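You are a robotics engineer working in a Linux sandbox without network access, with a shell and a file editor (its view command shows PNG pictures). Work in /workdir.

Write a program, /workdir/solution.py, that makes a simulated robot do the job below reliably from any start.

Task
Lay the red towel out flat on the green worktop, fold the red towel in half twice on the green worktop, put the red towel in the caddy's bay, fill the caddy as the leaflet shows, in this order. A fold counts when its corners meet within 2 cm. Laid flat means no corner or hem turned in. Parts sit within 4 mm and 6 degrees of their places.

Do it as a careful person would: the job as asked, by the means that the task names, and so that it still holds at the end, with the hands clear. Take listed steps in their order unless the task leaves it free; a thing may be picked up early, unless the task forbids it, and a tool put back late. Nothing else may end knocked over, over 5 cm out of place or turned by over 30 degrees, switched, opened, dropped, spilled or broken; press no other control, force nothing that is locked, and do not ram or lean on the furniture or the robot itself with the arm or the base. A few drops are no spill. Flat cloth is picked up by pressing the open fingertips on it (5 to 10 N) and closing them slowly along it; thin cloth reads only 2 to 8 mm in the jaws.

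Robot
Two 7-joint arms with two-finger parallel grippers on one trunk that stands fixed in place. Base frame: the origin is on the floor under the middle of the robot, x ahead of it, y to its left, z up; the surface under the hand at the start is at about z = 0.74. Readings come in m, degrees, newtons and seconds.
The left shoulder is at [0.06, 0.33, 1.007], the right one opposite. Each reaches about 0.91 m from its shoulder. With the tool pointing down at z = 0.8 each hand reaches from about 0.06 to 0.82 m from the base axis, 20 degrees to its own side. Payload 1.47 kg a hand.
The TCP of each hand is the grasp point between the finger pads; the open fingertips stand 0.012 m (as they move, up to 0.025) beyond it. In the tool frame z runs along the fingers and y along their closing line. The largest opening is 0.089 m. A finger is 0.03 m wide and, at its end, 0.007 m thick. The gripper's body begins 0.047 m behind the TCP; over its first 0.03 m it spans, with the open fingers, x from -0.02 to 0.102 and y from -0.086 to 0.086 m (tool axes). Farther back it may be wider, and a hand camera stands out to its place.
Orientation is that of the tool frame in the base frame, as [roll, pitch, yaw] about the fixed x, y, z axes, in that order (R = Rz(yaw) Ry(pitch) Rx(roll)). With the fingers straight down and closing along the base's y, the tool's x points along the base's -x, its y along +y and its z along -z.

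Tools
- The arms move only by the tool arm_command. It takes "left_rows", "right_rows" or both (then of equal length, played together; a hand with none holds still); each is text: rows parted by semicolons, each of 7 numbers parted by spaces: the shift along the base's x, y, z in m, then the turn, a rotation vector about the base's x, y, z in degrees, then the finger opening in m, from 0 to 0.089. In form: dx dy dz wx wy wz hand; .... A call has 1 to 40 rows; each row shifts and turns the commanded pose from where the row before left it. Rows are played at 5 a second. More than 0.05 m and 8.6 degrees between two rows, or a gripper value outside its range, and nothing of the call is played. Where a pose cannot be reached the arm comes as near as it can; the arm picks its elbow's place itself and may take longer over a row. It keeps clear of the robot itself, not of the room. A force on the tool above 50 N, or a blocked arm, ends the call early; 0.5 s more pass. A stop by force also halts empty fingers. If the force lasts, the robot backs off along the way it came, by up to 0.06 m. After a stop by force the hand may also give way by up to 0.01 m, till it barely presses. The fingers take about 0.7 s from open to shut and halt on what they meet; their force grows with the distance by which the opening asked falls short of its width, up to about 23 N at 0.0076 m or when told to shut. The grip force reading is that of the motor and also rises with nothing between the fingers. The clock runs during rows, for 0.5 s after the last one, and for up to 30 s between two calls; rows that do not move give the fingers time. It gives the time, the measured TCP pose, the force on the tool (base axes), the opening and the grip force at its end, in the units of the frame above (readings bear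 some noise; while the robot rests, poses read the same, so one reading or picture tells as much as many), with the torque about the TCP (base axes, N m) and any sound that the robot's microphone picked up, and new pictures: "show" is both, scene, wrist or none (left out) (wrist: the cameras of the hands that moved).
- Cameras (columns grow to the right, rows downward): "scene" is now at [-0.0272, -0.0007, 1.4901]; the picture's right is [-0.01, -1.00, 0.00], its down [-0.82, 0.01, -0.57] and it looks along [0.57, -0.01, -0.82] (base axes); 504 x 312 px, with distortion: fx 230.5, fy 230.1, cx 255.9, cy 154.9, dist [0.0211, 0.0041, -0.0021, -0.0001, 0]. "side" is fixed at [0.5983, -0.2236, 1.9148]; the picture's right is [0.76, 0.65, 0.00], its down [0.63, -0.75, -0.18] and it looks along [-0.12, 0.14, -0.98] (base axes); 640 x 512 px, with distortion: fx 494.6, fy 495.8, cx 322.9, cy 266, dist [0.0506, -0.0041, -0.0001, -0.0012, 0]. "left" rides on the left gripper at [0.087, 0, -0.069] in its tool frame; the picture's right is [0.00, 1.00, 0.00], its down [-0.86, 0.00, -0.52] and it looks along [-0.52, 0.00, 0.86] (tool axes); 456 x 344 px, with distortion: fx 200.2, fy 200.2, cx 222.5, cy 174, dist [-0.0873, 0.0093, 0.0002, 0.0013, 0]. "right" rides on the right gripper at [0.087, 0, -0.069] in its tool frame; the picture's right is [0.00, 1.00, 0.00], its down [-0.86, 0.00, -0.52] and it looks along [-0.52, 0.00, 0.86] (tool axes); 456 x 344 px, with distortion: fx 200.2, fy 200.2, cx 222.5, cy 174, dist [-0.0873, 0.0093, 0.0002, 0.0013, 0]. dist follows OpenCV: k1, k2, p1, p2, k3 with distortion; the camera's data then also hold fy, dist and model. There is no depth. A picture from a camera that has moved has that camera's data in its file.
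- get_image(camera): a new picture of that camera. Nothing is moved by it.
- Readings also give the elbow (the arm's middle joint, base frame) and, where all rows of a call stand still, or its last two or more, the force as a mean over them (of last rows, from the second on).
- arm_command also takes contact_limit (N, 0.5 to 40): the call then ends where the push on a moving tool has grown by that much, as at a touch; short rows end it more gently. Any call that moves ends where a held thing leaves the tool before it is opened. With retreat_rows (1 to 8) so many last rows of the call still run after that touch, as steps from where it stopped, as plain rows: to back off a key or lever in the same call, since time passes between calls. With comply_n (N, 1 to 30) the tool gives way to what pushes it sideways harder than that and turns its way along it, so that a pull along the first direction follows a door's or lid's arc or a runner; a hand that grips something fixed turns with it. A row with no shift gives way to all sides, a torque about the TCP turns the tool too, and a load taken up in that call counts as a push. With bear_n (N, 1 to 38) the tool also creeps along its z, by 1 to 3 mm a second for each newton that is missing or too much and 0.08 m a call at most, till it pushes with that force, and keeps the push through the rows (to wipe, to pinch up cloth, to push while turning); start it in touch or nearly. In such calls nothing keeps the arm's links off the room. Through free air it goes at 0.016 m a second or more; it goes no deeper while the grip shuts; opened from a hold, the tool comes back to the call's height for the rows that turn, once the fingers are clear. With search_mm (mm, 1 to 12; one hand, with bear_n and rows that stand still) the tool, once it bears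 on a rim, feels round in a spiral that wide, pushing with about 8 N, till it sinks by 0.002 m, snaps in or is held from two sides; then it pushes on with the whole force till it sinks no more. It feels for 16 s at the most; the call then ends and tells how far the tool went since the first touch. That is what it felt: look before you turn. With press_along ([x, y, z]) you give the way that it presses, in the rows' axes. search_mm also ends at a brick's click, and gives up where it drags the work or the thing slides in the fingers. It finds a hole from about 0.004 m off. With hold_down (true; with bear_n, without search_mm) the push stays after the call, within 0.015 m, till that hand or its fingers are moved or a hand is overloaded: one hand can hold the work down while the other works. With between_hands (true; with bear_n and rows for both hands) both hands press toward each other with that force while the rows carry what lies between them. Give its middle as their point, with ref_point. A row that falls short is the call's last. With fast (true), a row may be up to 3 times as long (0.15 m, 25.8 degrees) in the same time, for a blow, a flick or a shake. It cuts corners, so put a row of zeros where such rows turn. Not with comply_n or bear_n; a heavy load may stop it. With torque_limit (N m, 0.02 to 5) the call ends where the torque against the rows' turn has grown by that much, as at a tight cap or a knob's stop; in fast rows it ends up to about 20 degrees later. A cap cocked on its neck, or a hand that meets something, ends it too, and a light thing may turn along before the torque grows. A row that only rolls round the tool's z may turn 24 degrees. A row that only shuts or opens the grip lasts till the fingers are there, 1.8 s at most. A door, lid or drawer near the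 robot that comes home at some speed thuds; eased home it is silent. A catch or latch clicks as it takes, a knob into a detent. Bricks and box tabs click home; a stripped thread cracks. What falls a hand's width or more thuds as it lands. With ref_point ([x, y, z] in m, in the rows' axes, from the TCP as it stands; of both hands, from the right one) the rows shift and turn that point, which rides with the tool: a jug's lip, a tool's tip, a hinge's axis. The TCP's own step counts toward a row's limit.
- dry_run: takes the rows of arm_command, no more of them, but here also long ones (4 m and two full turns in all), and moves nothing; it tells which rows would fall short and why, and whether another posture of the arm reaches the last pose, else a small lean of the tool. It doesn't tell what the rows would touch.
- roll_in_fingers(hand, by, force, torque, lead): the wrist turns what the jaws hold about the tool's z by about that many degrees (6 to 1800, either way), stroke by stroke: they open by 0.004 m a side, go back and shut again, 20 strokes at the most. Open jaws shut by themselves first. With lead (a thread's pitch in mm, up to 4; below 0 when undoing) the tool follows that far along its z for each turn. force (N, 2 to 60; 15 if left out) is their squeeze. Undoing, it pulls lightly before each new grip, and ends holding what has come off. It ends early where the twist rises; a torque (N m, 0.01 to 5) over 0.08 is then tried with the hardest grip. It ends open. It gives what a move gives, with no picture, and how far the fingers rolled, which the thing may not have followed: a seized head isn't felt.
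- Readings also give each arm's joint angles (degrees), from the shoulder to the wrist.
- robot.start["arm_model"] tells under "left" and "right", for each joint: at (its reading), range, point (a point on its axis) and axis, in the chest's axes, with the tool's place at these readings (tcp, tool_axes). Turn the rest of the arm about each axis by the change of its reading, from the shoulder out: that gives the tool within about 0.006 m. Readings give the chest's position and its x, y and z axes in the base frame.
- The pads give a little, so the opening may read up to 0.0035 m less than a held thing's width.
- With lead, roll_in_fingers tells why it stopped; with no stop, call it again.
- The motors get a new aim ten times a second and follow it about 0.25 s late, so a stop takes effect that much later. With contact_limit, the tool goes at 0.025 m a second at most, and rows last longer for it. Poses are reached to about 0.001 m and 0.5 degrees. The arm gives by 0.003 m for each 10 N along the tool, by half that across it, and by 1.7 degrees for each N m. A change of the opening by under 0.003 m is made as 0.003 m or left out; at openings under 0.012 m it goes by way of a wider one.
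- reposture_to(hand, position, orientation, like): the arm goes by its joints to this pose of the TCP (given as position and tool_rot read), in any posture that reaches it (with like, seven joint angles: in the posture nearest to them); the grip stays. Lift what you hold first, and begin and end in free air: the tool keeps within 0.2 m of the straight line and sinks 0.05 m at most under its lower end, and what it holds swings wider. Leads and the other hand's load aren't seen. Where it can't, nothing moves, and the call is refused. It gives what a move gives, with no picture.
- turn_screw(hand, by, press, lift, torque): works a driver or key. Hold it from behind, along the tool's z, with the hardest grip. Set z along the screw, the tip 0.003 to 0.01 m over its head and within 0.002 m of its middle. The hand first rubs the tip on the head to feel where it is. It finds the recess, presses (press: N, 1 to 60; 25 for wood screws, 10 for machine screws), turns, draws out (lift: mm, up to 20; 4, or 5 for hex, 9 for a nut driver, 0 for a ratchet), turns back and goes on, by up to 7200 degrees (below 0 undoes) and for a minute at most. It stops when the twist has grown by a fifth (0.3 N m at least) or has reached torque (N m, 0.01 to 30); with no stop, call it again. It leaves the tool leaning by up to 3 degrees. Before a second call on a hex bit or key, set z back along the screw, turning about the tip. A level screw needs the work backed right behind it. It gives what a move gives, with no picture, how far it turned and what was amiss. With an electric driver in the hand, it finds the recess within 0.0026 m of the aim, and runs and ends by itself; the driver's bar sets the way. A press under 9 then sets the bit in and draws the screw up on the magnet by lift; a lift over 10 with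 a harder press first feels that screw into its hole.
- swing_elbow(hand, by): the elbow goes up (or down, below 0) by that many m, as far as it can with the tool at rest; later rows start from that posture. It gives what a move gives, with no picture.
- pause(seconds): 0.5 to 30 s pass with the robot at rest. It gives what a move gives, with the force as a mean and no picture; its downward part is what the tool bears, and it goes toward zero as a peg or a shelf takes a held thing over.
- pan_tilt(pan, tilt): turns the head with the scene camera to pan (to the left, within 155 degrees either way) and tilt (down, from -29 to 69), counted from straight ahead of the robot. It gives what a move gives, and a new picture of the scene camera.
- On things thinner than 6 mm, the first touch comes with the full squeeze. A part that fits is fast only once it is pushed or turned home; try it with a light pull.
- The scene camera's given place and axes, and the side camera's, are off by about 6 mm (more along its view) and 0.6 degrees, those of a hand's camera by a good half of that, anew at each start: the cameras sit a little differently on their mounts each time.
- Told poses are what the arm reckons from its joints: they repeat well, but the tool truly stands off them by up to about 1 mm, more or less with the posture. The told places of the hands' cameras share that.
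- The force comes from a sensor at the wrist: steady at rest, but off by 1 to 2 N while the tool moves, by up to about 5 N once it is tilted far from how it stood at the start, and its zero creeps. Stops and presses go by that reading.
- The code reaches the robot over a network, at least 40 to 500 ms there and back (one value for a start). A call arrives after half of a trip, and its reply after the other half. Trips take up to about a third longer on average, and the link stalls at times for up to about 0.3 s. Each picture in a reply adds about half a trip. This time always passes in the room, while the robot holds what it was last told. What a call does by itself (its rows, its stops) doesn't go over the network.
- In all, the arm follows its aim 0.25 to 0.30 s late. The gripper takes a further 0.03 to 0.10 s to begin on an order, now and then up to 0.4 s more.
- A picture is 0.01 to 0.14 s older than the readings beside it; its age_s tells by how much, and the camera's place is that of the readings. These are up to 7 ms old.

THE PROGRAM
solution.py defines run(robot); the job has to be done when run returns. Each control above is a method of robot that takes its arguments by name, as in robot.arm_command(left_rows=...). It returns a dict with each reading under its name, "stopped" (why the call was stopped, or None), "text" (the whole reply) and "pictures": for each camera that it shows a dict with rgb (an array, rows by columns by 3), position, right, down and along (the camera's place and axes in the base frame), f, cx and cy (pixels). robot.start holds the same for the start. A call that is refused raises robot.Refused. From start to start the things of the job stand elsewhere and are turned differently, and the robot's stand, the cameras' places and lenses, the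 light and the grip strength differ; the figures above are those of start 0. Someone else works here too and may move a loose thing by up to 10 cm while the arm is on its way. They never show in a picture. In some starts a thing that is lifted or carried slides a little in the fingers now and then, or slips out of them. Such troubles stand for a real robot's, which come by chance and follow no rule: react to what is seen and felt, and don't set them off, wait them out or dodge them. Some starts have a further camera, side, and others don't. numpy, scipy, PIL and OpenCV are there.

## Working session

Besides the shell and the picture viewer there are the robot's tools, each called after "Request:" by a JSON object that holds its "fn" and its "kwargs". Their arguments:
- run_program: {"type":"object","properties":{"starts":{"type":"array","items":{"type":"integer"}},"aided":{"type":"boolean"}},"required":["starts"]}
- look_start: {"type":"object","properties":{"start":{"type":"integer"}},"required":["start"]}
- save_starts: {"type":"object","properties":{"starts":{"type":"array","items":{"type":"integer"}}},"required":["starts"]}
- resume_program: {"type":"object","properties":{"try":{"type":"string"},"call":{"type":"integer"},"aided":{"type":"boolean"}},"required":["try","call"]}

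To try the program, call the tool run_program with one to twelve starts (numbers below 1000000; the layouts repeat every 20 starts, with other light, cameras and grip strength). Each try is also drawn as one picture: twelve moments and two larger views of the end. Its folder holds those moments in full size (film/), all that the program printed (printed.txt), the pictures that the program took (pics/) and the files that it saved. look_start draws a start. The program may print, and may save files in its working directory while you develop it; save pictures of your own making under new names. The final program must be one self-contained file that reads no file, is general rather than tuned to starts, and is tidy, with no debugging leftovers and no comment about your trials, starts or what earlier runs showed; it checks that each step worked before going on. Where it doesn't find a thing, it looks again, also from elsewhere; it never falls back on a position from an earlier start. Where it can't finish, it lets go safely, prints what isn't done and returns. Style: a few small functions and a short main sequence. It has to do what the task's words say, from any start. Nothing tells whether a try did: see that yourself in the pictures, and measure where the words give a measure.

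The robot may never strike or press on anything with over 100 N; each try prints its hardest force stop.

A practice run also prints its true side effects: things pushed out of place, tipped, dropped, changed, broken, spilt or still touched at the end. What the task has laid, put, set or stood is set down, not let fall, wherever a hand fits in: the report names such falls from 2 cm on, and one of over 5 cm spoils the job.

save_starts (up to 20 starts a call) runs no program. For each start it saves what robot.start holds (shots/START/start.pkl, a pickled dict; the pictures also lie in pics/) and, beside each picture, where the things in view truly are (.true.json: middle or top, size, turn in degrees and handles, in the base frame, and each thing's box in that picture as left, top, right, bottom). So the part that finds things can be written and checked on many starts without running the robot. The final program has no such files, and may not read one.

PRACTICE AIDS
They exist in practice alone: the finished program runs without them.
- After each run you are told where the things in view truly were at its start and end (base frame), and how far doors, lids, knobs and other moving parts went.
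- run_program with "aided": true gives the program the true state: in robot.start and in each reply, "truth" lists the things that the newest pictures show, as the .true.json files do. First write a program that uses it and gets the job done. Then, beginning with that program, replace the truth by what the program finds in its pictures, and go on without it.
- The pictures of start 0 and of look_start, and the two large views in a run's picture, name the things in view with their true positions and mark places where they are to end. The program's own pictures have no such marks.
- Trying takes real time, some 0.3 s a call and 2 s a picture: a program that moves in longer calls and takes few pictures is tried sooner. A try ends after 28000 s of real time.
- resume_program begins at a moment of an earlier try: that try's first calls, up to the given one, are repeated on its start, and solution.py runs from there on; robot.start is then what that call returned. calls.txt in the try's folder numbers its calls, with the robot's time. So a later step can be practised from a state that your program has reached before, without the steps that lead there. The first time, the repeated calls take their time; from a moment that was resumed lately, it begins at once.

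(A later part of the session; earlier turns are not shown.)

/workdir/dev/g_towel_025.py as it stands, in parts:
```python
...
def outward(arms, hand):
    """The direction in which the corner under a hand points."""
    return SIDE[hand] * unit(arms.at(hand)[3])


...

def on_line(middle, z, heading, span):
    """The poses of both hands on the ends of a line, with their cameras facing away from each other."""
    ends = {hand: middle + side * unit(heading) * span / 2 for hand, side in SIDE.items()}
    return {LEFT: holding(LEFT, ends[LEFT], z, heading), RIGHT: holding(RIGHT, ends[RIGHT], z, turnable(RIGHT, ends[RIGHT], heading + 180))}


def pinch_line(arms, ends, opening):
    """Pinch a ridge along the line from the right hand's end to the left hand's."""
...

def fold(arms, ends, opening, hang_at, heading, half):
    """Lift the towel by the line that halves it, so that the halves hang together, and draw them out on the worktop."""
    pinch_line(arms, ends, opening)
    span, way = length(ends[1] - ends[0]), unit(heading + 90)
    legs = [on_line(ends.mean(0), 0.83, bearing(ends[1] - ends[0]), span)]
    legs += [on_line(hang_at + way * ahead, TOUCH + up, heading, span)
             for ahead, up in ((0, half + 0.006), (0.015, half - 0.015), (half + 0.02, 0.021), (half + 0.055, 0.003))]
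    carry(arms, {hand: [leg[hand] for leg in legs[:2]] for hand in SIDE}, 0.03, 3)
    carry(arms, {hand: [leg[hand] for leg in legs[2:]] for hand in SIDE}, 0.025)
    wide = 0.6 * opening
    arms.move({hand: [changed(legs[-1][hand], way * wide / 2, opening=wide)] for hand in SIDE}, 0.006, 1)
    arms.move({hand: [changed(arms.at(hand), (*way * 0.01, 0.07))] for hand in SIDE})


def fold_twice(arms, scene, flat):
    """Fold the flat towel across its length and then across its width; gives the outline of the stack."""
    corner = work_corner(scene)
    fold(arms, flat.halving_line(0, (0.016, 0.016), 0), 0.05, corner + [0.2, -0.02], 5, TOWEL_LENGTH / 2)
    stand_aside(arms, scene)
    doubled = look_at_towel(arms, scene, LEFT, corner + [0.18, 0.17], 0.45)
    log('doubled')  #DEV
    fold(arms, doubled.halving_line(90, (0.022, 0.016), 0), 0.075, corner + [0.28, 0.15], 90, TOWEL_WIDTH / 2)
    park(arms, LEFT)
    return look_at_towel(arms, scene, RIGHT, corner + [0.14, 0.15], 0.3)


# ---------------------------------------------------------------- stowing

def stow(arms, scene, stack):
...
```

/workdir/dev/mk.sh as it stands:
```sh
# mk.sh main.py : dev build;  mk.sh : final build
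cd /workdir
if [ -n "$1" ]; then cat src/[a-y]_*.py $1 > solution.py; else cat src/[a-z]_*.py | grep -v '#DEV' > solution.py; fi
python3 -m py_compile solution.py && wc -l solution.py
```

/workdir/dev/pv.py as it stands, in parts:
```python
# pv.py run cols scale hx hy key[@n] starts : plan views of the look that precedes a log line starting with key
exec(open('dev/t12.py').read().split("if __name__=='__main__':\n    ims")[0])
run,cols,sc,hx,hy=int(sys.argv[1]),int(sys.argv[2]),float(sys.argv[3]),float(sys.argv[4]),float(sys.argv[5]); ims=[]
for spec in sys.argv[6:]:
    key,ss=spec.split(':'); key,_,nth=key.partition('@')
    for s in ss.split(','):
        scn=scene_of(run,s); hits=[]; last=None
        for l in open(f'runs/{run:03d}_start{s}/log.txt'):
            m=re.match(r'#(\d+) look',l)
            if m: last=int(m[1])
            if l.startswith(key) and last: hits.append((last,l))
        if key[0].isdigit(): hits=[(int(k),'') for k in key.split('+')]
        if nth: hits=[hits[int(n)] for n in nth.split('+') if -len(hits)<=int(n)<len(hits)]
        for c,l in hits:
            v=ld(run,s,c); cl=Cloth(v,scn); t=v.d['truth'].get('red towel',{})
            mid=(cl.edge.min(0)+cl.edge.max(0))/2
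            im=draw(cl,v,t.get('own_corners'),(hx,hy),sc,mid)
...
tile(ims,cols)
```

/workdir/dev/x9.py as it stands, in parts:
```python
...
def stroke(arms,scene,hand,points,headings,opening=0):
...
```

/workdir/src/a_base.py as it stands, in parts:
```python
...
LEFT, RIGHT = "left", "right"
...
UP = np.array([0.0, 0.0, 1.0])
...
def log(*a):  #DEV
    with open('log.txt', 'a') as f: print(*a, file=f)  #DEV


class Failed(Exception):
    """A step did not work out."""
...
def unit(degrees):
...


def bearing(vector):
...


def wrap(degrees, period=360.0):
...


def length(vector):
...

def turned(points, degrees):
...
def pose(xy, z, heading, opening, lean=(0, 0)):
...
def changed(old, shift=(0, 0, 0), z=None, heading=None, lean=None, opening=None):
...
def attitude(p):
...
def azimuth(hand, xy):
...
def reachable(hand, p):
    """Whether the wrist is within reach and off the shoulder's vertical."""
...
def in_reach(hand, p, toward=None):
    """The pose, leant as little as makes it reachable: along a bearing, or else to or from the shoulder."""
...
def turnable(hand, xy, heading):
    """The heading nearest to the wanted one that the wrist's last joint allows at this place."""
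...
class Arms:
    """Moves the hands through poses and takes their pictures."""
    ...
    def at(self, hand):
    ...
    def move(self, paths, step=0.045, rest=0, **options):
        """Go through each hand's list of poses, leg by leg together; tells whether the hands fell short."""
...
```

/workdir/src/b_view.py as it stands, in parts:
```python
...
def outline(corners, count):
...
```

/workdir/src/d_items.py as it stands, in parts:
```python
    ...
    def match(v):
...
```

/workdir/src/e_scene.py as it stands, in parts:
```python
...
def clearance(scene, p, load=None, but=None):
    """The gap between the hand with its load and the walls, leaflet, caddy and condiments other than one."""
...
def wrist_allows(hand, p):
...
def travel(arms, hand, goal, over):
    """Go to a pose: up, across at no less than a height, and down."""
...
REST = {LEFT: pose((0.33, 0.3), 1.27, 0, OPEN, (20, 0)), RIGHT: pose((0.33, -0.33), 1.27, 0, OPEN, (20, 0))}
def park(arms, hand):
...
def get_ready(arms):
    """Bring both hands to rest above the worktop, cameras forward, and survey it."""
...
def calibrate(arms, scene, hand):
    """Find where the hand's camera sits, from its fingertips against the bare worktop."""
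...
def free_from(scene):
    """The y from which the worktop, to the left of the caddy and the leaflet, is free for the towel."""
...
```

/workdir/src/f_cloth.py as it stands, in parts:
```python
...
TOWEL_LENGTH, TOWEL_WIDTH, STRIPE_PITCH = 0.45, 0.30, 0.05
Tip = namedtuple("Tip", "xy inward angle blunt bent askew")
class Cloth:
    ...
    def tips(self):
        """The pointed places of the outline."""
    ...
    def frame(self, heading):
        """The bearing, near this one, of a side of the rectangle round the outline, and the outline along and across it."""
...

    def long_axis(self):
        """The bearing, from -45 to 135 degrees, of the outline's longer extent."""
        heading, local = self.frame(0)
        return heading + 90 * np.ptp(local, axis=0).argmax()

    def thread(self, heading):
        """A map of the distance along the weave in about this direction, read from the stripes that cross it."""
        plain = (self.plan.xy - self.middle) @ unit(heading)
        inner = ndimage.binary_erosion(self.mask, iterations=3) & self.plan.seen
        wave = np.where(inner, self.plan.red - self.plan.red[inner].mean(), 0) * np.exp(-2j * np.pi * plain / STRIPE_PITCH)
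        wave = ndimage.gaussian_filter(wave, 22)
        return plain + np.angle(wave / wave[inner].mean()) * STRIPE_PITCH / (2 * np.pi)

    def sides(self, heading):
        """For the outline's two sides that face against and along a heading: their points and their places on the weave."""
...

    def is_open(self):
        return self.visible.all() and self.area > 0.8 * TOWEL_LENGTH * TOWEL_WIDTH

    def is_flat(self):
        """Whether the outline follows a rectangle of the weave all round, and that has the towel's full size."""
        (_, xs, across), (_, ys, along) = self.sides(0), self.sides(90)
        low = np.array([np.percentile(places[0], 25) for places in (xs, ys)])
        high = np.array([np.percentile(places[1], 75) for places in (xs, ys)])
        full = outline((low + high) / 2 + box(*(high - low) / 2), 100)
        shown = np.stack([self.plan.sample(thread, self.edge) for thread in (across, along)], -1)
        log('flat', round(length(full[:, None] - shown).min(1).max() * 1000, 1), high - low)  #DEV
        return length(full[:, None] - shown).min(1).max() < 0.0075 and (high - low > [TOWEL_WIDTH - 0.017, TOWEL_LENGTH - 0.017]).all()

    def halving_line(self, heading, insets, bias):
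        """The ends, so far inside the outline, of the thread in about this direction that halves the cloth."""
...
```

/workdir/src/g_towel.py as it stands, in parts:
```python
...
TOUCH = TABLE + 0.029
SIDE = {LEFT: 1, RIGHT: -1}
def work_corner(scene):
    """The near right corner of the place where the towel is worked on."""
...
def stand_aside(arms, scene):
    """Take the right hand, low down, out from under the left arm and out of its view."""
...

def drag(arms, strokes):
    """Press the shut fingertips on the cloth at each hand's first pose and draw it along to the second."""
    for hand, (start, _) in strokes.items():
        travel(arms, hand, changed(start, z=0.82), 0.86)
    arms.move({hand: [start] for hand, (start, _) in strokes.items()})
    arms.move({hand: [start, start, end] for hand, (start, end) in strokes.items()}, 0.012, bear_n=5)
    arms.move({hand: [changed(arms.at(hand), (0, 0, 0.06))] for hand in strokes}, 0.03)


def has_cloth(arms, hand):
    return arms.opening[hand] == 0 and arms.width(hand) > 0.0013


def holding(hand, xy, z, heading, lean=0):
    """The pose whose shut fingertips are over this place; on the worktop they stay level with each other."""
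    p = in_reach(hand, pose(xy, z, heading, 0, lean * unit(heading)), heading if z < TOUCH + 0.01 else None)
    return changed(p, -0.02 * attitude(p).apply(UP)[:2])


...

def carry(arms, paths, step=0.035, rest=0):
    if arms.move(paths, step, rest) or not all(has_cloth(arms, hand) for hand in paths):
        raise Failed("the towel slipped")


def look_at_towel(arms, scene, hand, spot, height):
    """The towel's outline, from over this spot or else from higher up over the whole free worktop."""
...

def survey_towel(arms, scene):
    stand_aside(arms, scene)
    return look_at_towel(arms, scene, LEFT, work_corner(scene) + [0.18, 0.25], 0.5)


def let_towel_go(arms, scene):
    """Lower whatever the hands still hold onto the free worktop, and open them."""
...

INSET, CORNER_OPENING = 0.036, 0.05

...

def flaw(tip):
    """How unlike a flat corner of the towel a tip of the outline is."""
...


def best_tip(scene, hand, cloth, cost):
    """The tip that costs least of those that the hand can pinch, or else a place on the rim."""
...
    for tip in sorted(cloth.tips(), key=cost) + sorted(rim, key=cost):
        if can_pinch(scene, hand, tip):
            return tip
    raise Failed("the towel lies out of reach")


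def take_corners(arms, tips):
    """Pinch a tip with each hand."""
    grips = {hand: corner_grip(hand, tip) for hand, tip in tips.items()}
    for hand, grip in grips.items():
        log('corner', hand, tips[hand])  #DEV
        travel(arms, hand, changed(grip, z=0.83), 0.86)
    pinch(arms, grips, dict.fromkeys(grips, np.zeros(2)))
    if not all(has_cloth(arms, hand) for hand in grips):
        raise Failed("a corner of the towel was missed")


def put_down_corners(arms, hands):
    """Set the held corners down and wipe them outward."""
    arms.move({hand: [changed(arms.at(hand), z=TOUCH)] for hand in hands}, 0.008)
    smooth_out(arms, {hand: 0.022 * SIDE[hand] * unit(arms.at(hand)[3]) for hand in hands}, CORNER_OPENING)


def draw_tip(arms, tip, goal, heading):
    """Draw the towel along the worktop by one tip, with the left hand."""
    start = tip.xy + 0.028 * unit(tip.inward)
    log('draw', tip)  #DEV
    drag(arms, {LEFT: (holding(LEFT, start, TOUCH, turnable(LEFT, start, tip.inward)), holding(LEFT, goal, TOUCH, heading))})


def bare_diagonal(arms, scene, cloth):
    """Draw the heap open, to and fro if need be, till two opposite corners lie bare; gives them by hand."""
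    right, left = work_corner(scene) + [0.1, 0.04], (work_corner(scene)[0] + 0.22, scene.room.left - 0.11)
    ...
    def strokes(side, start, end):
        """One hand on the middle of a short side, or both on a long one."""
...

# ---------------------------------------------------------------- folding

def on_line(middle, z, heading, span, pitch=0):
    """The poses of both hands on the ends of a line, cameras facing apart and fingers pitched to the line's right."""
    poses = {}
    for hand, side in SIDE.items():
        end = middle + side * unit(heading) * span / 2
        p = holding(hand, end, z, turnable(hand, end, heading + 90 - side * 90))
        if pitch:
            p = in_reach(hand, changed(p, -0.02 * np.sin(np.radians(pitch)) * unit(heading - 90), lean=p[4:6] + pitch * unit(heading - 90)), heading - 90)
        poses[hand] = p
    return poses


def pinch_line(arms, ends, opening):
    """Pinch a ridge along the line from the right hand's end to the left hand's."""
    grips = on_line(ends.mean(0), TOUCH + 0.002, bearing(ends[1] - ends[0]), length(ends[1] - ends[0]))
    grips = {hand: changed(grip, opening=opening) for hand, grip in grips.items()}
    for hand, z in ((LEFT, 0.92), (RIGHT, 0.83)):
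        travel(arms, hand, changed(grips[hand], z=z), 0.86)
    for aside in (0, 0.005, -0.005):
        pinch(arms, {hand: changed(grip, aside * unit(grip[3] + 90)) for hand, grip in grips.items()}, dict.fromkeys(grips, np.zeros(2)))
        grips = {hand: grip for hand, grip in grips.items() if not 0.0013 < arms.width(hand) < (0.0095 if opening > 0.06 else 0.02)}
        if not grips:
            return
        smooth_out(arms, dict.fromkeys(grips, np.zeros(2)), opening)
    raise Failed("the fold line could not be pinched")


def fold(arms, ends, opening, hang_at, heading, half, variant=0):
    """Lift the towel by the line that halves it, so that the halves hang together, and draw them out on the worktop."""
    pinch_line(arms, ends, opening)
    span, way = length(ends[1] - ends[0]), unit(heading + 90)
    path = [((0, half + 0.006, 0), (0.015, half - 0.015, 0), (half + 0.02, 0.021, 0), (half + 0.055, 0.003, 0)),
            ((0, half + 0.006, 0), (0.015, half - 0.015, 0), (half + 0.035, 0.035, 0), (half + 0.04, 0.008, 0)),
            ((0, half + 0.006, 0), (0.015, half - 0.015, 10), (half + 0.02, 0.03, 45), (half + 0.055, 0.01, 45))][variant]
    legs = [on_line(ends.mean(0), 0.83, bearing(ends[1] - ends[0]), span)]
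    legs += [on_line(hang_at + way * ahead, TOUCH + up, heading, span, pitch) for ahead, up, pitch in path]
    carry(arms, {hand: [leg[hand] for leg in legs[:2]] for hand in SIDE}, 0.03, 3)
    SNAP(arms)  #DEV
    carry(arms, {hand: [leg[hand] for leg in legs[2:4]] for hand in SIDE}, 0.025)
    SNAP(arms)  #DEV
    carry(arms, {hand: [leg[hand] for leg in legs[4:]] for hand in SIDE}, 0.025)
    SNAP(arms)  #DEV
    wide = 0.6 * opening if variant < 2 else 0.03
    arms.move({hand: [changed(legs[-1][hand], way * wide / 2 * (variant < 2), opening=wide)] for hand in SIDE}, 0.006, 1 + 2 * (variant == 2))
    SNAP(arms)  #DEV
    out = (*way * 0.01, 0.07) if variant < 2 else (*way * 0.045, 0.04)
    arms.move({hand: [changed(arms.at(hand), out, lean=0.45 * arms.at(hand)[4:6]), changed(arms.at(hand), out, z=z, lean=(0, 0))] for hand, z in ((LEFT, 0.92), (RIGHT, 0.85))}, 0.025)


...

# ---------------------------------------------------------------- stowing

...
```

View /workdir/view/a.png

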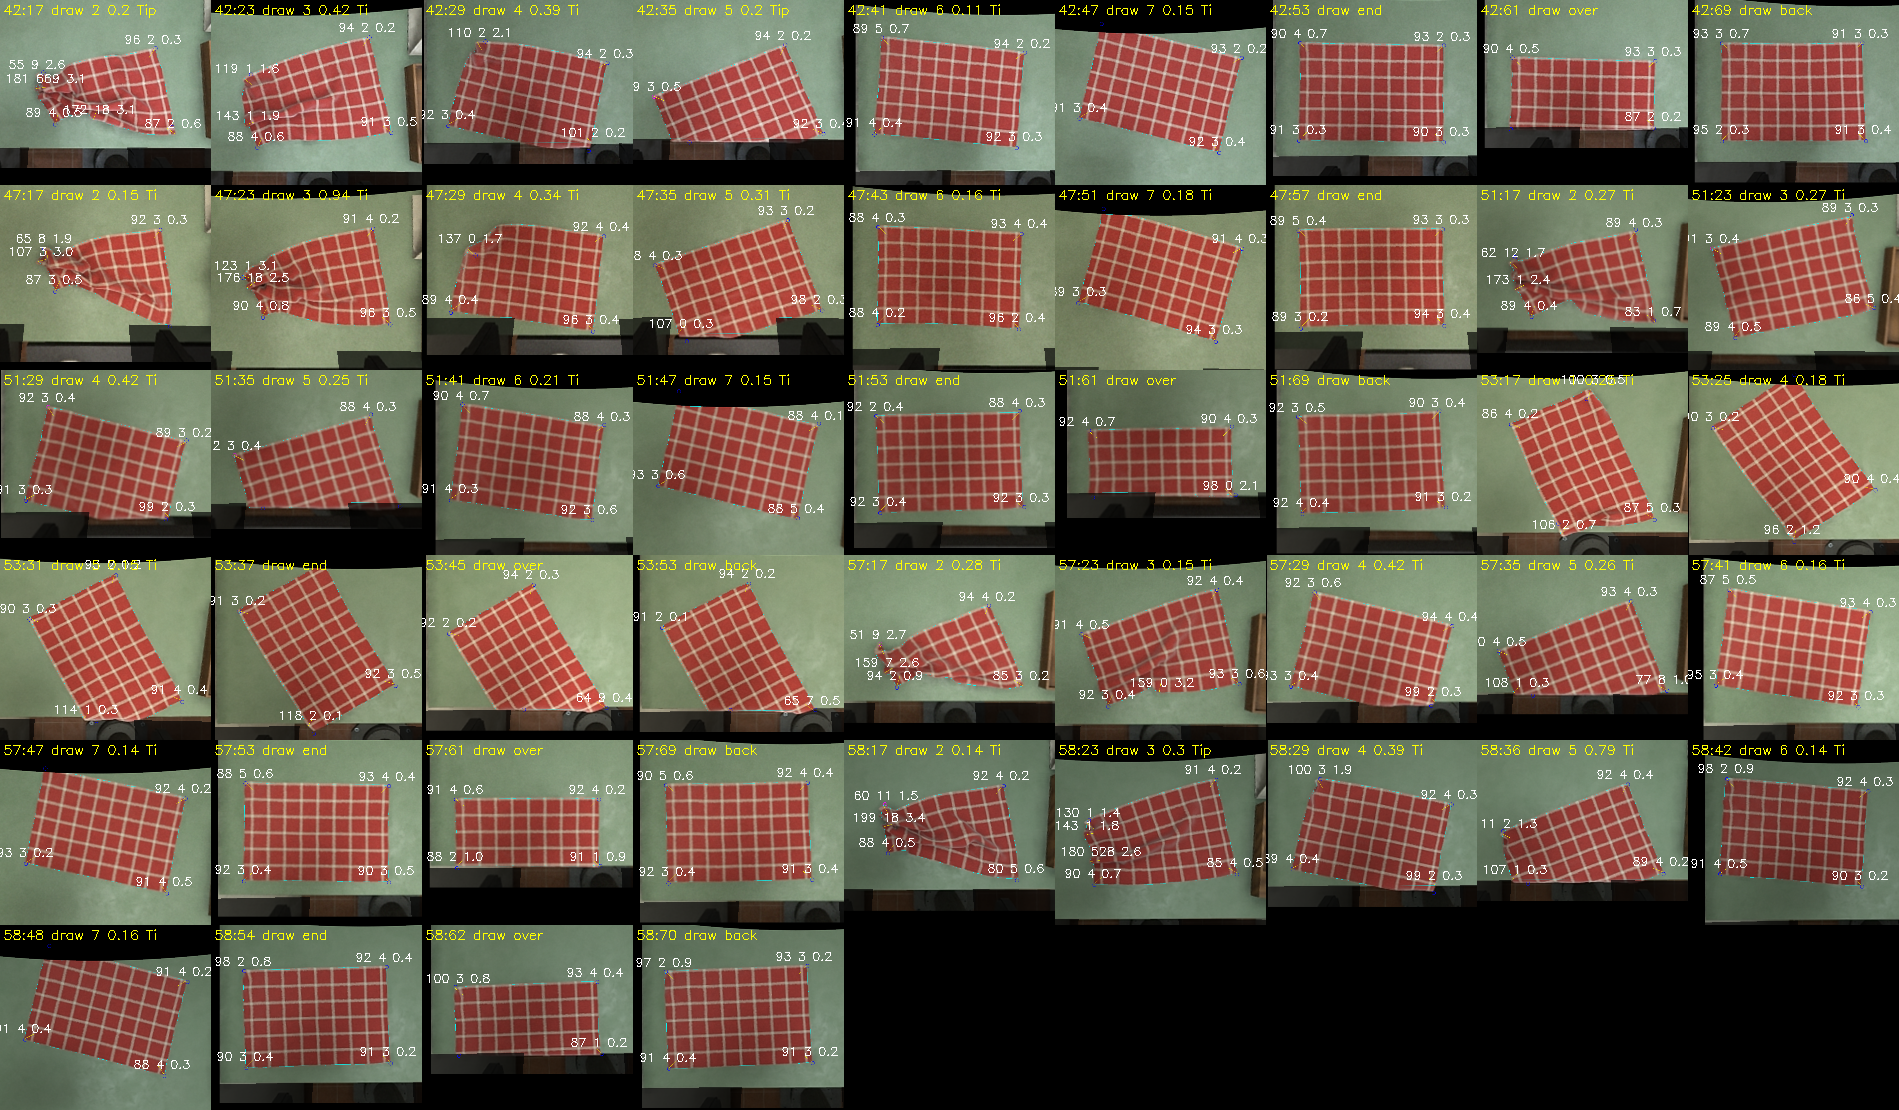

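```bash
cd /workdir && cat > dev/t22.py <<'E'
import sys,re,numpy as np,glob
np.set_printoptions(linewidth=200)
run=int(sys.argv[1])
for s in sys.argv[2:]:
    print('==',s); L=open(f'runs/{run:03d}_start{s}/log.txt').read().split('\n'); 
    i=[k for k,l in enumerate(L) if l.startswith('doubled')]
    if not i: continue
    for l in L[i[0]-1:]:
        m=re.search(r'(snap|look \w+) (\[\[.*\]\])',l)
        if m:
            c=np.array(eval(m[2])); d=np.linalg.norm(c[:,None]-c,axis=-1)
            print(l.split()[0],m[1][:4],(c-np.round(c.mean(0)).astype(int)*[1,1,0]-[0,0,740]).tolist(),'max',int(d.max()))
        elif re.match(r'#\d+ t=',l) and re.search(r'w0\.0[01]',l) and 'F[' in l and float(re.search(r'F\[[^,]*,[^,]*, ([-\d.]*)',l)[1])>4: print('   pinch',re.findall(r'w(0\.\d+)',l))
        elif l.startswith(('stack','stowed','FAILED')): print(l[:60])
E
python3 dev/t22.py 29 20 23 34 21 24 36
```

```text
== 20
#63 look [[-146, -15, 7], [150, 11, 6], [146, 15, 3], [-150, -9, 1]] max 300
   pinch ['0.0036', '0.0039']
#69 snap [[-20, -8, 37], [20, -6, 41], [11, 3, 37], [-9, 10, 19]] max 40
#71 snap [[-18, -7, 1], [8, -2, 7], [-2, 0, 6], [13, 10, 1]] max 35
#73 snap [[-15, -7, 1], [4, 0, 8], [-1, -1, 6], [12, 9, 1]] max 31
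#75 snap [[-15, -6, 1], [4, -1, 8], [-1, -1, 7], [13, 9, 1]] max 31
#79 look [[-14, -7, 1], [4, -1, 8], [-1, -1, 7], [13, 8, 1]] max 30
stack
   pinch ['0.0137']
#83 snap [[-15, -3, 1], [4, -1, 2], [-1, -3, 1], [13, 7, 1]] max 29
#85 snap [[1, -6, 262], [-3, 4, 257], [-4, 1, 258], [5, 1, 247]] max 17
#87 snap [[-7, -2, 7], [7, -3, 16], [3, -4, 14], [-3, 9, 7]] max 18
#91 look [[-11, -3, 7], [9, -2, 10], [5, -5, 9], [-3, 11, 7]] max 20
stowed
== 23
#95 look [[-145, -15, 6], [150, 9, 5], [145, 16, 3], [-149, -10, 2]] max 299
   pinch ['0.0032', '0.004']
#101 snap [[-17, -5, 40], [16, -4, 40], [12, 4, 36], [-10, 7, 23]] max 33
#103 snap [[-19, -6, 1], [6, -3, 9], [4, 4, 6], [7, 6, 1]] max 28
#105 snap [[-14, -6, 1], [3, -3, 10], [2, 4, 7], [10, 7, 1]] max 27
#107 snap [[-12, -6, 1], [2, -4, 11], [1, 2, 8], [11, 6, 1]] max 25
#111 look [[-13, -5, 1], [2, -3, 11], [1, 2, 8], [10, 6, 1]] max 25
stack
   pinch ['0.0108']
#115 snap [[-14, -2, 1], [1, -4, 3], [1, 0, 2], [11, 4, 1]] max 25
#117 snap [[-3, -7, 257], [-1, 5, 259], [-3, 4, 256], [6, -2, 242]] max 19
#119 snap [[1, -14, 12], [2, 2, 17], [0, 0, 14], [-1, 10, 7]] max 24
#123 look [[6, -9, 7], [-3, 2, 11], [-1, -2, 12], [-3, 10, 7]] max 21
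stowed
== 34
#92 look [[-144, -15, 2], [150, 11, 3], [144, 14, 2], [-151, -10, 2]] max 301
   pinch ['0.004', '0.004']
#98 snap [[-12, -5, 39], [12, -4, 38], [11, 1, 35], [-10, 7, 20]] max 30
#100 snap [[-20, -5, 1], [5, -3, 8], [3, 1, 5], [12, 6, 1]] max 33
#102 snap [[-20, -5, 1], [5, -3, 8], [4, 1, 5], [12, 6, 1]] max 33
#104 snap [[-20, -5, 1], [4, -3, 7], [3, 0, 5], [12, 6, 1]] max 33
#108 look [[-20, -5, 1], [4, -3, 7], [3, 0, 5], [12, 6, 1]] max 33
stack
   pinch ['0.0104']
#112 snap [[-14, 2, 1], [2, -4, 4], [1, -1, 2], [11, 4, 1]] max 25
#114 snap [[-8, -8, 263], [2, 2, 260], [1, 1, 258], [3, 5, 241]] max 27
#116 snap [[-5, -11, 17], [4, 0, 13], [2, -1, 12], [0, 11, 7]] max 24
#120 look [[-5, -18, 9], [4, 6, 14], [2, -3, 9], [1, 14, 7]] max 32
stowed
== 21
#76 look [[-145, -16, 11], [145, 11, 12], [146, 11, 2], [-148, -5, 9]] max 294
   pinch ['0.004', '0.0036']
#82 snap [[-18, -9, 38], [24, -2, 40], [11, 4, 21], [-16, 8, 26]] max 43
#84 snap [[-12, -11, 1], [-3, -5, 20], [17, 0, 11], [-3, 17, 1]] max 32
#88 snap [[-10, -12, 1], [-3, -6, 19], [16, 0, 13], [-2, 16, 1]] max 31
#91 snap [[-10, -12, 1], [-3, -6, 19], [16, 0, 13], [-2, 16, 1]] max 31
FAILED the left hand did not get to its place
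== 24
#64 look [[-145, -12, 15], [147, 10, 7], [147, 15, 1], [-150, -12, 1]] max 298
   pinch ['0.0047', '0.0053']
#70 snap [[-18, -2, 44], [13, -1, 37], [12, 1, 35], [-7, 1, 34]] max 31
#72 snap [[-14, -4, 1], [5, 0, 7], [7, 2, 2], [0, 2, 1]] max 21
#75 snap [[-13, -5, 1], [5, 0, 8], [7, 2, 2], [1, 2, 1]] max 21
#78 snap [[-13, -4, 1], [5, 0, 7], [7, 1, 2], [1, 2, 1]] max 20
#84 look [[-13, -4, 1], [4, 0, 7], [7, 1, 2], [1, 2, 1]] max 20
stack
   pinch ['0.0077']
#89 snap [[-12, 1, 1], [4, -1, 3], [5, 0, 2], [1, 1, 1]] max 17
#93 snap [[2, -6, 255], [-1, 3, 242], [-2, 3, 237], [-1, 0, 239]] max 20
#95 snap [[10, -17, 11], [0, 6, 10], [-4, 8, 9], [-4, 5, 7]] max 28
#99 look [[7, -23, 7], [-1, 12, 12], [-4, 8, 8], [-3, 4, 7]] max 36
stowed
== 36
#76 look [[-147, -15, 7], [148, 11, 4], [148, 14, 2], [-148, -9, 2]] max 296
   pinch ['0.0042', '0.0034']
#82 snap [[-18, -9, 38], [17, -5, 38], [8, -3, 34], [-8, 16, 5]] max 46
#84 snap [[-23, -9, 1], [-2, -4, 4], [0, -3, 3], [24, 17, 1]] max 53
#88 snap [[-21, -10, 1], [-3, -4, 6], [-1, -3, 5], [25, 17, 1]] max 53
#91 snap [[-21, -10, 1], [-4, -5, 6], [-1, -3, 5], [25, 16, 1]] max 52
#97 look [[-21, -10, 1], [-4, -5, 6], [-1, -3, 4], [25, 17, 1]] max 53
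stack
   pinch ['0.008']
#101 snap [[-17, -19, 0], [-3, -2, 2], [-3, 0, 1], [21, 20, 1]] max 54
#104 snap [[8, -6, 269], [-8, 2, 259], [-3, 4, 257], [3, 1, 221]] max 48
#107 snap [[19, -2, 19], [1, 8, 15], [6, 10, 13], [-28, -17, 6]] max 51
#111 look [[17, -10, 7], [4, 16, 15], [10, 12, 8], [-33, -20, 11]] max 53
stowed
```

```bash
cd /workdir && python3 dev/pv.py 29 4 1.6 0.11 0.145 stack:20,23,34,24 && cp view/a.png view/b.png && python3 - <<'E'
import cv2,numpy as np
b=cv2.imread('/workdir/view/b.png'); ims=[]
import glob
for s in (20,):
    fs=sorted(glob.glob(f'/workdir/runs/029_start{s}/h0*.png'))[:4]
    ims=[cv2.resize(cv2.imread(f)[40:200,60:260],(464,371),interpolation=cv2.INTER_CUBIC) for f in fs]
cv2.imwrite('/workdir/view/a.png',np.vstack([b,np.hstack(ims)]))
E
```

```text
(no output)
```

View /workdir/view/a.png

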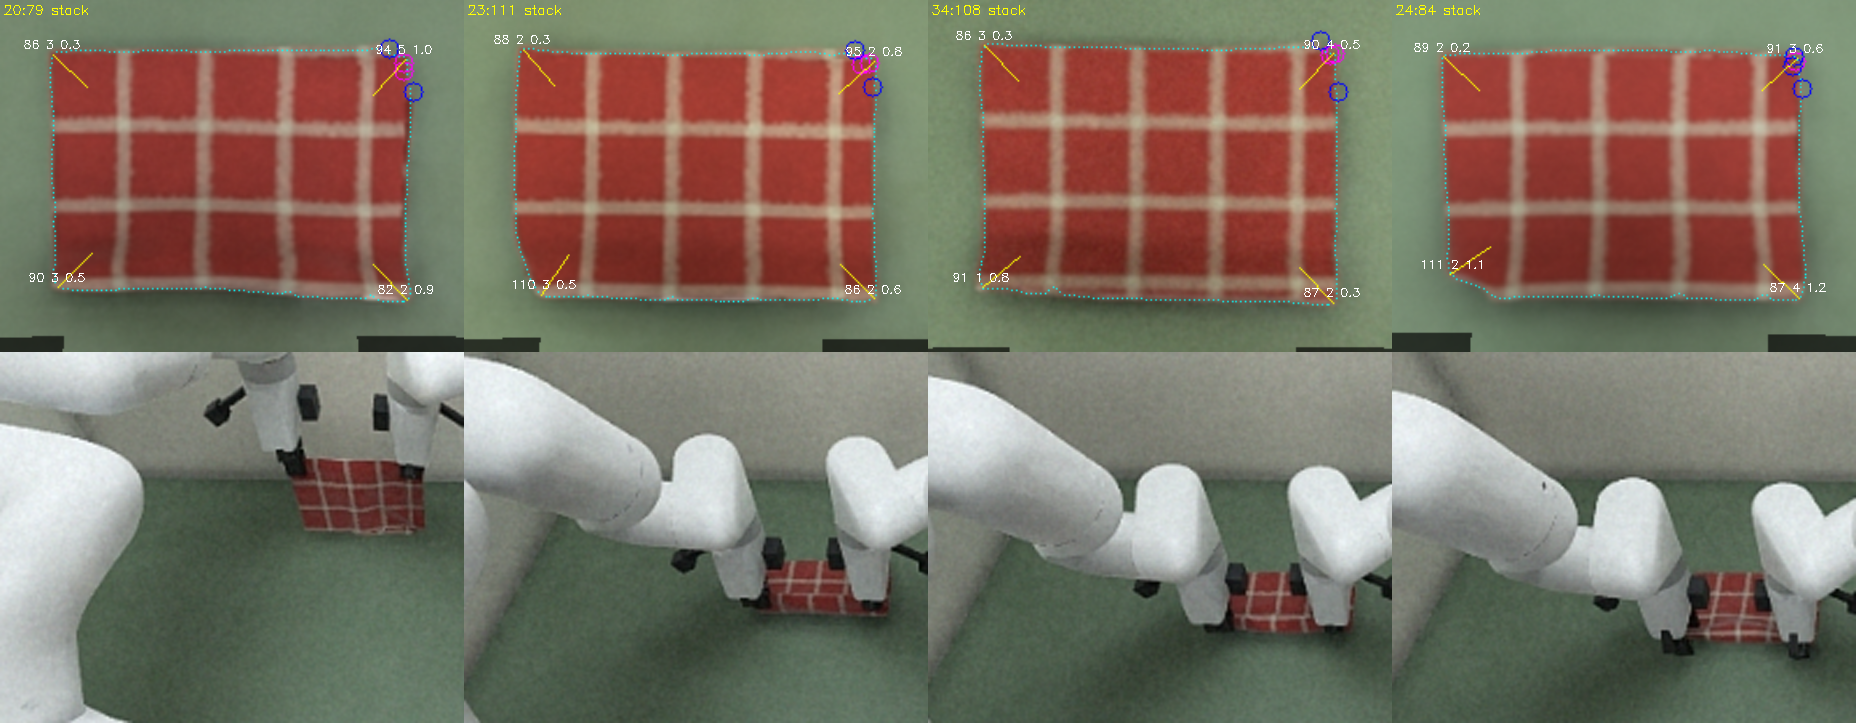

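```bash
cd /workdir && cat > dev/t23.py <<'E'
import sys,re,numpy as np,glob
run=int(sys.argv[1])
for s in sys.argv[2:]:
    L=open(f'runs/{run:03d}_start{s}/log.txt').read().split('\n'); 
    i=[k for k,l in enumerate(L) if l.startswith('doubled')]
    if not i: continue
    c=np.array(eval(re.search(r'(\[\[.*\]\])',L[i[0]-1])[1]))[:,:2]*1.
    rows=[l for l in L[i[0]:] if re.match(r'#\d+ t=',l) and ' L [' in l and ' R [' in l][:2]
    R=[np.array(re.search(r' R \[([^\]]*)\]',l)[1].split(),float)*1000 for l in rows]
    right=[k for k in range(4)]; 
    u=c[1]-c[0]; u/=np.linalg.norm(u)*np.sign(u[0]); v=np.array([-u[1],u[0]])
    print(s,'R before/after - mid01',[np.round([(r[:2]-(c[0]+c[1])/2)@u,(r[:2]-(c[0]+c[1])/2)@v],1).tolist() for r in R],'mid23-mid01',np.round([((c[2]+c[3])/2-(c[0]+c[1])/2)@w for w in (u,v)],1), re.findall(r'R \[[^\]]*\] (\[[^\]]*\])',rows[1]))
E
python3 dev/t23.py 29 20 23 34 21 24 36; python3 dev/t23.py 25 0 1 8; python3 dev/t22.py 25 0 1 8 | grep -v pinch | head -20
```

```text
20 R before/after - mid01 [[-1.9, 24.3], [0.2, 25.1]] mid23-mid01 [-3.5  5.3] ['[-86   1   0]']
23 R before/after - mid01 [[-0.8, 21.1], [1.3, 22.0]] mid23-mid01 [-4.   6.3] ['[-86   0   0]']
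34 R before/after - mid01 [[-3.2, 20.4], [-1.1, 21.2]] mid23-mid01 [-6.1  4.6] ['[-85   0   0]']
21 R before/after - mid01 [[4.8, 19.1], [4.9, 20.1]] mid23-mid01 [-0.5  5.6] ['[-86   0   0]']
24 R before/after - mid01 [[-3.3, 23.3], [-1.2, 24.2]] mid23-mid01 [-2.3  2.7] ['[-86   0   0]']
36 R before/after - mid01 [[2.8, 14.8], [4.9, 15.6]] mid23-mid01 [-0.1  4.5] ['[-86   0   0]']
8 R before/after - mid01 [[-0.3, 20.6], [1.8, 21.4]] mid23-mid01 [-4.3  2.4] ['[-86   0   0]']
== 0
== 1
== 8
#64 look [[-145, -14, 7], [149, 11, 3], [145, 11, 1], [-150, -10, 2]] max 299
#75 look [[-17, -4, 1], [2, -1, 9], [3, -3, 5], [12, 8, 1]] max 31
stack
#85 look [[-29, -7, 7], [6, -5, 13], [5, -5, 9], [18, 19, 7]] max 53
stowed
```

```bash
cd /workdir && tail -12 runs/029_start21/log.txt | cut -c1-420; grep -n -A14 '^doubled' runs/029_start24/log.txt | grep 't=' | cut -c1-260
```

```text
   T [[584, -46, 741], [591, -40, 759], [610, -35, 753], [592, -18, 741]]
#91 snap [[584, -46, 741], [591, -40, 759], [610, -34, 753], [592, -18, 741]]
#92 t=259.8 (3.1) L [0.416 0.158 0.92 ] [90  0  0] F[-0.1, 0.4, -0.3] w0.0295 j[ 133   29 -113  135   30   62   91] R [ 0.416 -0.023  0.849] [-90   0   0] F[0.6, 0.0, -0.6] w0.0295 j[ 23  39  29  87 160 -60 -33] 
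   T [[584, -46, 741], [591, -40, 760], [610, -34, 753], [592, -18, 741]]
#93 t=261.2 swing left [-0.05  -0.125  0.266] [-0.026 -0.055  0.291] None
#94 t=262.1 (0.9) L [0.417 0.157 0.953] [90  0  0] F[-0.2, -0.1, 0.1] w0.0295 j[ 152   21 -130  132   17   63  102]  left hand out of reach, approached as far as the arm can: row 1 (row 1: the arm would meet the other arm; short by 0.007 m and 0.0
   T [[584, -46, 741], [591, -40, 760], [610, -34, 753], [592, -18, 741]]
FAILED the left hand did not get to its place
#95 t=263.7 (1.6) L [0.417 0.157 0.953] [90  0  0] F[0.1, 0.1, 0.1] w0.0547 j[ 152   20 -130  132   18   63  101] R [ 0.416 -0.023  0.849] [-90   0   0] F[0.7, -0.1, -0.6] w0.0547 j[ 23  39  29  87 160 -60 -33] 
   T [[584, -46, 741], [591, -40, 760], [610, -34, 753], [592, -18, 741]]
#96 t=264.6 (0.9) L [0.417 0.158 0.961] [90  0  0] F[-0.1, -0.1, 0.2] w0.0547 j[ 151   21 -130  131   18   64  101] R [ 0.416 -0.023  0.866] [-90   0   0] F[0.5, -0.4, -0.4] w0.0547 j[ 22  38  30  86 160 -62 -34]  left hand out of reach, approached as far as the arm can: row 1 (row 1: the arm would meet the other arm; short by 0.025 m and 0.0
   T [[584, -46, 741], [591, -40, 760], [610, -34, 753], [592, -18, 741]]
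82-#65 t=183.3 (6.3) L [0.438 0.269 0.919] [94  0  0] F[0.1, 0.0, -0.1] w0.0753 j[ 15 -14  -6 140  -2  54 104] 
84-#66 t=186.7 (3.4) R [0.45  0.091 0.829] [-86   0   0] F[0.1, 0.4, -0.3] w0.0744 j[ 58  29 -13 101   8  50 128] 
86-#67 t=188.3 (1.6) L [0.437 0.27  0.771] [94  0  0] F[0.0, 0.1, -0.2] w0.0753 j[ 15   7  -5 147   2  26 102] R [0.449 0.091 0.771] [-86   0   0] F[-0.1, 0.7, -0.4] w0.0744 j[ 58  35 -12 103  10  43 127] 
88-#68 t=194.5 (6.2) L [0.439 0.269 0.767] [94  0  0] F[0.6, -0.5, 5.4] w0.0047 j[ 15   8  -5 147   2  25 101] R [0.451 0.092 0.768] [-86   0   0] F[-0.2, 0.4, 7.0] w0.0053 j[ 58  36 -12 103  10  42 127] 
90-#69 t=197.7 (3.2) L [0.592 0.239 0.921] [90  0  0] F[0.0, -1.7, -0.3] w0.0047 j[ 14  16  -5 104   2  60  99] R [0.592 0.058 0.92 ] [-90   0   0] F[-0.3, 2.4, -0.4] w0.0053 j[ 45  42 -14  65  10  74 121] 
93-#71 t=202.3 (4.6) L [0.41  0.24  0.799] [90 45  0] F[-0.1, -1.7, -0.1] w0.0043 j[ 84  26 -54 176   9 -49 122] R [0.41  0.06  0.799] [-90  45   0] F[-0.2, 1.5, -0.3] w0.0053 j[123  47 -65 136 -12   4 175] 
```

```bash
cd /workdir
python3 - <<'E'
s=open('/workdir/src/g_towel.py').read()
a=s.index('def drag(arms, strokes):'); b=s.index('def has_cloth')
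s=s[:a]+'''def stroke(arms, scene, hand, points, headings):
    """The poses that take the shut fingertips through these points and turn them so, with the hand best placed."""
    def cost(poses):
        if not all(wrist_allows(hand, p) and reachable(hand, p) for p in poses):
            return np.inf
        tight = max(0.03 - min(clearance(scene, p) for p in poses), 0)
        return 50 * tight + abs(poses[0][3] - arms.at(hand)[3]) / 300 + max(abs(p[3] - azimuth(hand, p)) for p in poses) / 200

    choices = [[over_tips(in_reach(hand, pose(xy, TOUCH + 0.005, heading + turn, 0))) for xy, heading in zip(points, headings)]
               for turn in range(-360, 361, 90)]
    return min(choices, key=cost)


def drag(arms, strokes):
    """Press the fingertips on the cloth at each hand's first pose and draw it along through the others."""
    for hand, poses in strokes.items():
        travel(arms, hand, changed(poses[0], z=0.81), 0.85)
    arms.move({hand: poses[:1] for hand, poses in strokes.items()}, 0.02)
    arms.move({hand: poses[:1] * 3 + poses for hand, poses in strokes.items()}, 0.018, bear_n=5)
    arms.move({hand: [changed(arms.at(hand), (0, 0, 0.06))] for hand in strokes}, 0.03)


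'''+s[b:]
a=s.index('def holding('); b=s.index('def carry(')
s=s[:a]+'''def over_tips(p):
    """The pose moved so that its shut fingertips come where its TCP was."""
    return changed(p, -0.02 * attitude(p).apply(UP)[:2])


def holding(hand, xy, z, heading):
    """The pose whose shut fingertips are over this place; on the worktop they stay level with each other."""
    return over_tips(in_reach(hand, pose(xy, z, heading, 0), heading if z < TOUCH + 0.01 else None))


'''+s[b:]
s=s.replace('''def survey_towel(arms, scene):
    stand_aside(arms, scene)
    return look_at_towel(arms, scene, LEFT, work_corner(scene) + [0.18, 0.25], 0.5)
''','''def survey_towel(arms, scene):
    return look_at_towel(arms, scene, LEFT, work_corner(scene) + [0.18, 0.27], 0.5)
''')
a=s.index('INSET, CORNER_OPENING'); b=s.index('# ---------------------------------------------------------------- folding')
s=s[:a]+'''def flaw(tip):
    """How unlike a flat corner of the towel a tip of the outline is."""
    return abs(tip.angle - 92) / 50 + 100 * tip.bent + 30 * tip.blunt + 2 * max(tip.askew - 0.38, 0)


def tug(arms, scene, cloth, goal, inward):
    """Draw the towel to a goal by the tip that points most that way; the worktop's friction rolls its folds out."""
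    rim = [Tip(xy, bearing(cloth.middle - xy), 180, 0.02, 0.01, 1) for xy in cloth.edge[cloth.visible][::30]]
    for tip in sorted(cloth.tips() + rim, key=lambda tip: flaw(tip) + abs(wrap(bearing(cloth.middle - tip.xy) - inward)) / 30):
        start = tip.xy + 0.03 * unit(tip.inward)
        turn = np.clip(wrap(inward + wrap(bearing(tip.xy - goal) - inward) / 3 - tip.inward), -80, 80)
        poses = stroke(arms, scene, LEFT, [start, goal], [tip.inward, tip.inward + turn])
        if start[0] > scene.room.front + 0.015 and length(poses[0][4:6]) < 35 and clearance(scene, poses[0]) > 0.005:
            log('draw', round(flaw(tip), 2), tip)  #DEV
            return drag(arms, {LEFT: poses})
    raise Failed("the towel lies out of reach")


def bring_in(arms, scene, cloth):
    """Draw the open towel by the middle of its right side to where both hands reach it."""
    heading = cloth.frame(90)[0]
    start = cloth.sides(90)[0][0].mean(0) + 0.03 * unit(heading)
    goal = work_corner(scene) + [TOWEL_WIDTH / 2 + 0.01, 0.03]
    drag(arms, {LEFT: stroke(arms, scene, LEFT, [start, goal], [heading, 90])})


def lay_flat(arms, scene):
    """Tug the towel toward each corner of the free worktop in turn till it lies flat; gives its outline."""
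    room = scene.room
    near, far = max(room.front + 0.07, 0.27), min(room.front + 0.4, 0.71)
    right = free_from(scene) + 0.04
    left = min(room.left - 0.1, right + 0.62)
    there_and_back = [(((near, right), 55), ((far, left), -125)), (((far, right + 0.02), 125), ((near, left), -55))]
    stand_aside(arms, scene)
    cloth = survey_towel(arms, scene)
    for goals in there_and_back * 4:
        for goal, inward in goals:
            tug(arms, scene, cloth, np.array(goal), inward)
            cloth = survey_towel(arms, scene)
        if cloth.is_flat():
            bring_in(arms, scene, cloth)
            cloth = survey_towel(arms, scene)
            log('laid')  #DEV
            if cloth.is_flat():
                return cloth
    raise Failed("the towel did not come to lie flat")


'''+s[b:]
a=s.index('def on_line('); b=s.index('def pinch_line')
s=s[:a]+'''def on_line(middle, z, heading, span):
    """The poses of both hands on the ends of a line, cameras facing apart."""
    ends = {hand: middle + side * unit(heading) * span / 2 for hand, side in SIDE.items()}
    return {hand: holding(hand, end, z, turnable(hand, end, heading + 90 - SIDE[hand] * 90)) for hand, end in ends.items()}


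'''+s[b:]
a=s.index('def fold(arms'); b=s.index('# ---------------------------------------------------------------- stowing')
s=s[:a]+'''def fold(arms, ends, opening, hang_at, heading, half):
    """Lift the towel by the line that halves it, so that the halves hang together, and draw them out on the worktop."""
    pinch_line(arms, ends, opening)
    span, way = length(ends[1] - ends[0]), unit(heading + 90)
    path = (0, half + 0.006), (0.015, half - 0.015), (half + 0.02, 0.021), (half + 0.055, 0.003)
    legs = [on_line(ends.mean(0), 0.83, bearing(ends[1] - ends[0]), span)]
    legs += [on_line(hang_at + way * ahead, TOUCH + up, heading, span) for ahead, up in path]
    carry(arms, {hand: [leg[hand] for leg in legs[:2]] for hand in SIDE}, 0.03, 3)
    SNAP(arms)  #DEV
    carry(arms, {hand: [leg[hand] for leg in legs[2:]] for hand in SIDE}, 0.025)
    arms.move({hand: [changed(legs[-1][hand], way * 0.3 * opening, opening=0.6 * opening)] for hand in SIDE}, 0.006, 1)
    arms.move({hand: [changed(arms.at(hand), way * 0.01, z=z)] for hand, z in ((LEFT, 0.92), (RIGHT, 0.85))}, 0.025)


def fold_twice(arms, scene, flat, opening, bias):
    """Fold the flat towel across its length and then across its width; gives the outline of the stack."""
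    corner = work_corner(scene)
    fold(arms, flat.halving_line(0, (0.016, 0.016), 0), 0.05, corner + [0.19, -0.01], 5, TOWEL_LENGTH / 2)
    stand_aside(arms, scene)
    doubled = look_at_towel(arms, scene, LEFT, corner + [0.18, 0.17], 0.45)
    log('doubled')  #DEV
    hang_at = (min(scene.room.front + 0.43, 0.68), corner[1] + 0.15)
    fold(arms, doubled.halving_line(90, (0.022, 0.016), bias), opening, hang_at, 90, TOWEL_WIDTH / 2)
    park(arms, LEFT)
    return look_at_towel(arms, scene, RIGHT, hang_at - np.array([0.14, 0]), 0.3)


'''+s[b:]
open('/workdir/src/g_towel.py','w').write(s)
s=open('/workdir/src/f_cloth.py').read()
s=s.replace('''    def is_open(self):
        return self.visible.all() and self.area > 0.8 * TOWEL_LENGTH * TOWEL_WIDTH

''','')
s=s.replace('''        (_, xs, across), (_, ys, along) = self.sides(0), self.sides(90)
''','''        if not self.visible.all() or self.area < 0.9 * TOWEL_LENGTH * TOWEL_WIDTH:
            return False
        (_, xs, across), (_, ys, along) = self.sides(0), self.sides(90)
''')
a=s.index('    def long_axis'); b=s.index('    def thread')
s=s[:a]+s[b:]
open('/workdir/src/f_cloth.py','w').write(s)
E
cat > dev/x10.py <<'E'
import re
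TRY,START=map(int,re.findall(r'(\d+)_start(\d+)',os.getcwd())[0])
def SNAP(arms,tag=''):
    r=arms.robot.get_image(camera='scene'); arms.n+=1
    cv2.imwrite(f'h{arms.n:03d}.png',r['pictures']['scene']['rgb'][...,::-1])
    for t in r.get('truth') or []:
        if t['name']=='red towel': log(f'#{arms.n} snap',np.round(np.array(t['own_corners'])*1000).astype(int).tolist())
def post(arms,scene,st,what):
    h,loc=st.frame(0); lo=np.percentile(loc,8,axis=0); hi=np.percentile(loc,92,axis=0)
    P=lambda x,y:st.middle+turned([x,y],h)
    if what=='iron': pts=[P(lo[0]+0.006,lo[1]+0.02),P(lo[0]+0.004,lo[1]+0.02)]
    if what=='pull': pts=[P(lo[0]+0.008,(lo[1]+hi[1])/2-0.03),P(lo[0]-0.04,(lo[1]+hi[1])/2-0.03)]
    if what=='mid': pts=[P(hi[0]-0.04,lo[1]+0.03),P(hi[0]-0.09,lo[1]+0.03)]
    if what=='push': pts=[P(hi[0]+0.025,lo[1]+0.018),P(hi[0]-0.02,lo[1]+0.018)]
    ps=[over_tips(in_reach(RIGHT,pose(p,TOUCH+0.005,h-90,0))) for p in pts]
    drag(arms,{RIGHT:ps})
    st=look_at_towel(arms,scene,RIGHT,st.middle,0.3); log('stack',what); return st
def run(robot):
    arms=Arms(robot); k=sorted(ORDER).index(START)
    try:
        scene=get_ready(arms); log(scene)
        for h in REST: calibrate(arms,scene,h)
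        c=lay_flat(arms,scene)
        st=fold_twice(arms,scene,c,(0.075,0.088,0.065)[k%3],0.004); log('stack',(0.075,0.088,0.065)[k%3])
        for what in (('iron','pull','push'),('pull','mid','push'),('mid','iron','push'),('push','iron','mid'))[k//3]: st=post(arms,scene,st,what)
    except Failed as e: print(e); log('FAILED',e); let_towel_go(arms,scene)
ORDER=[20,21,23,24,25,26,28,29,30,32,34,35]
E
sh dev/mk.sh dev/x10.py; grep -n "def halving_line" -A8 src/f_cloth.py
```

```text
1130 solution.py
91:    def halving_line(self, heading, insets, bias):
92-        """The ends, so far inside the outline, of the thread in about this direction that halves the cloth."""
93-        _, ends, thread = self.sides(heading + 90)
94-        half = np.mean([np.median(end) for end in ends]) + bias
95-        heading = self.frame(heading)[0]
96-        inside = [side + way * inset * unit(heading) for side, way, inset in zip(self.sides(heading)[0], (1, -1), insets)]
97-        return np.array([side[np.argsort(abs(self.plan.sample(thread, side) - half))[:15]].mean(0) for side in inside])
98-
99-
```

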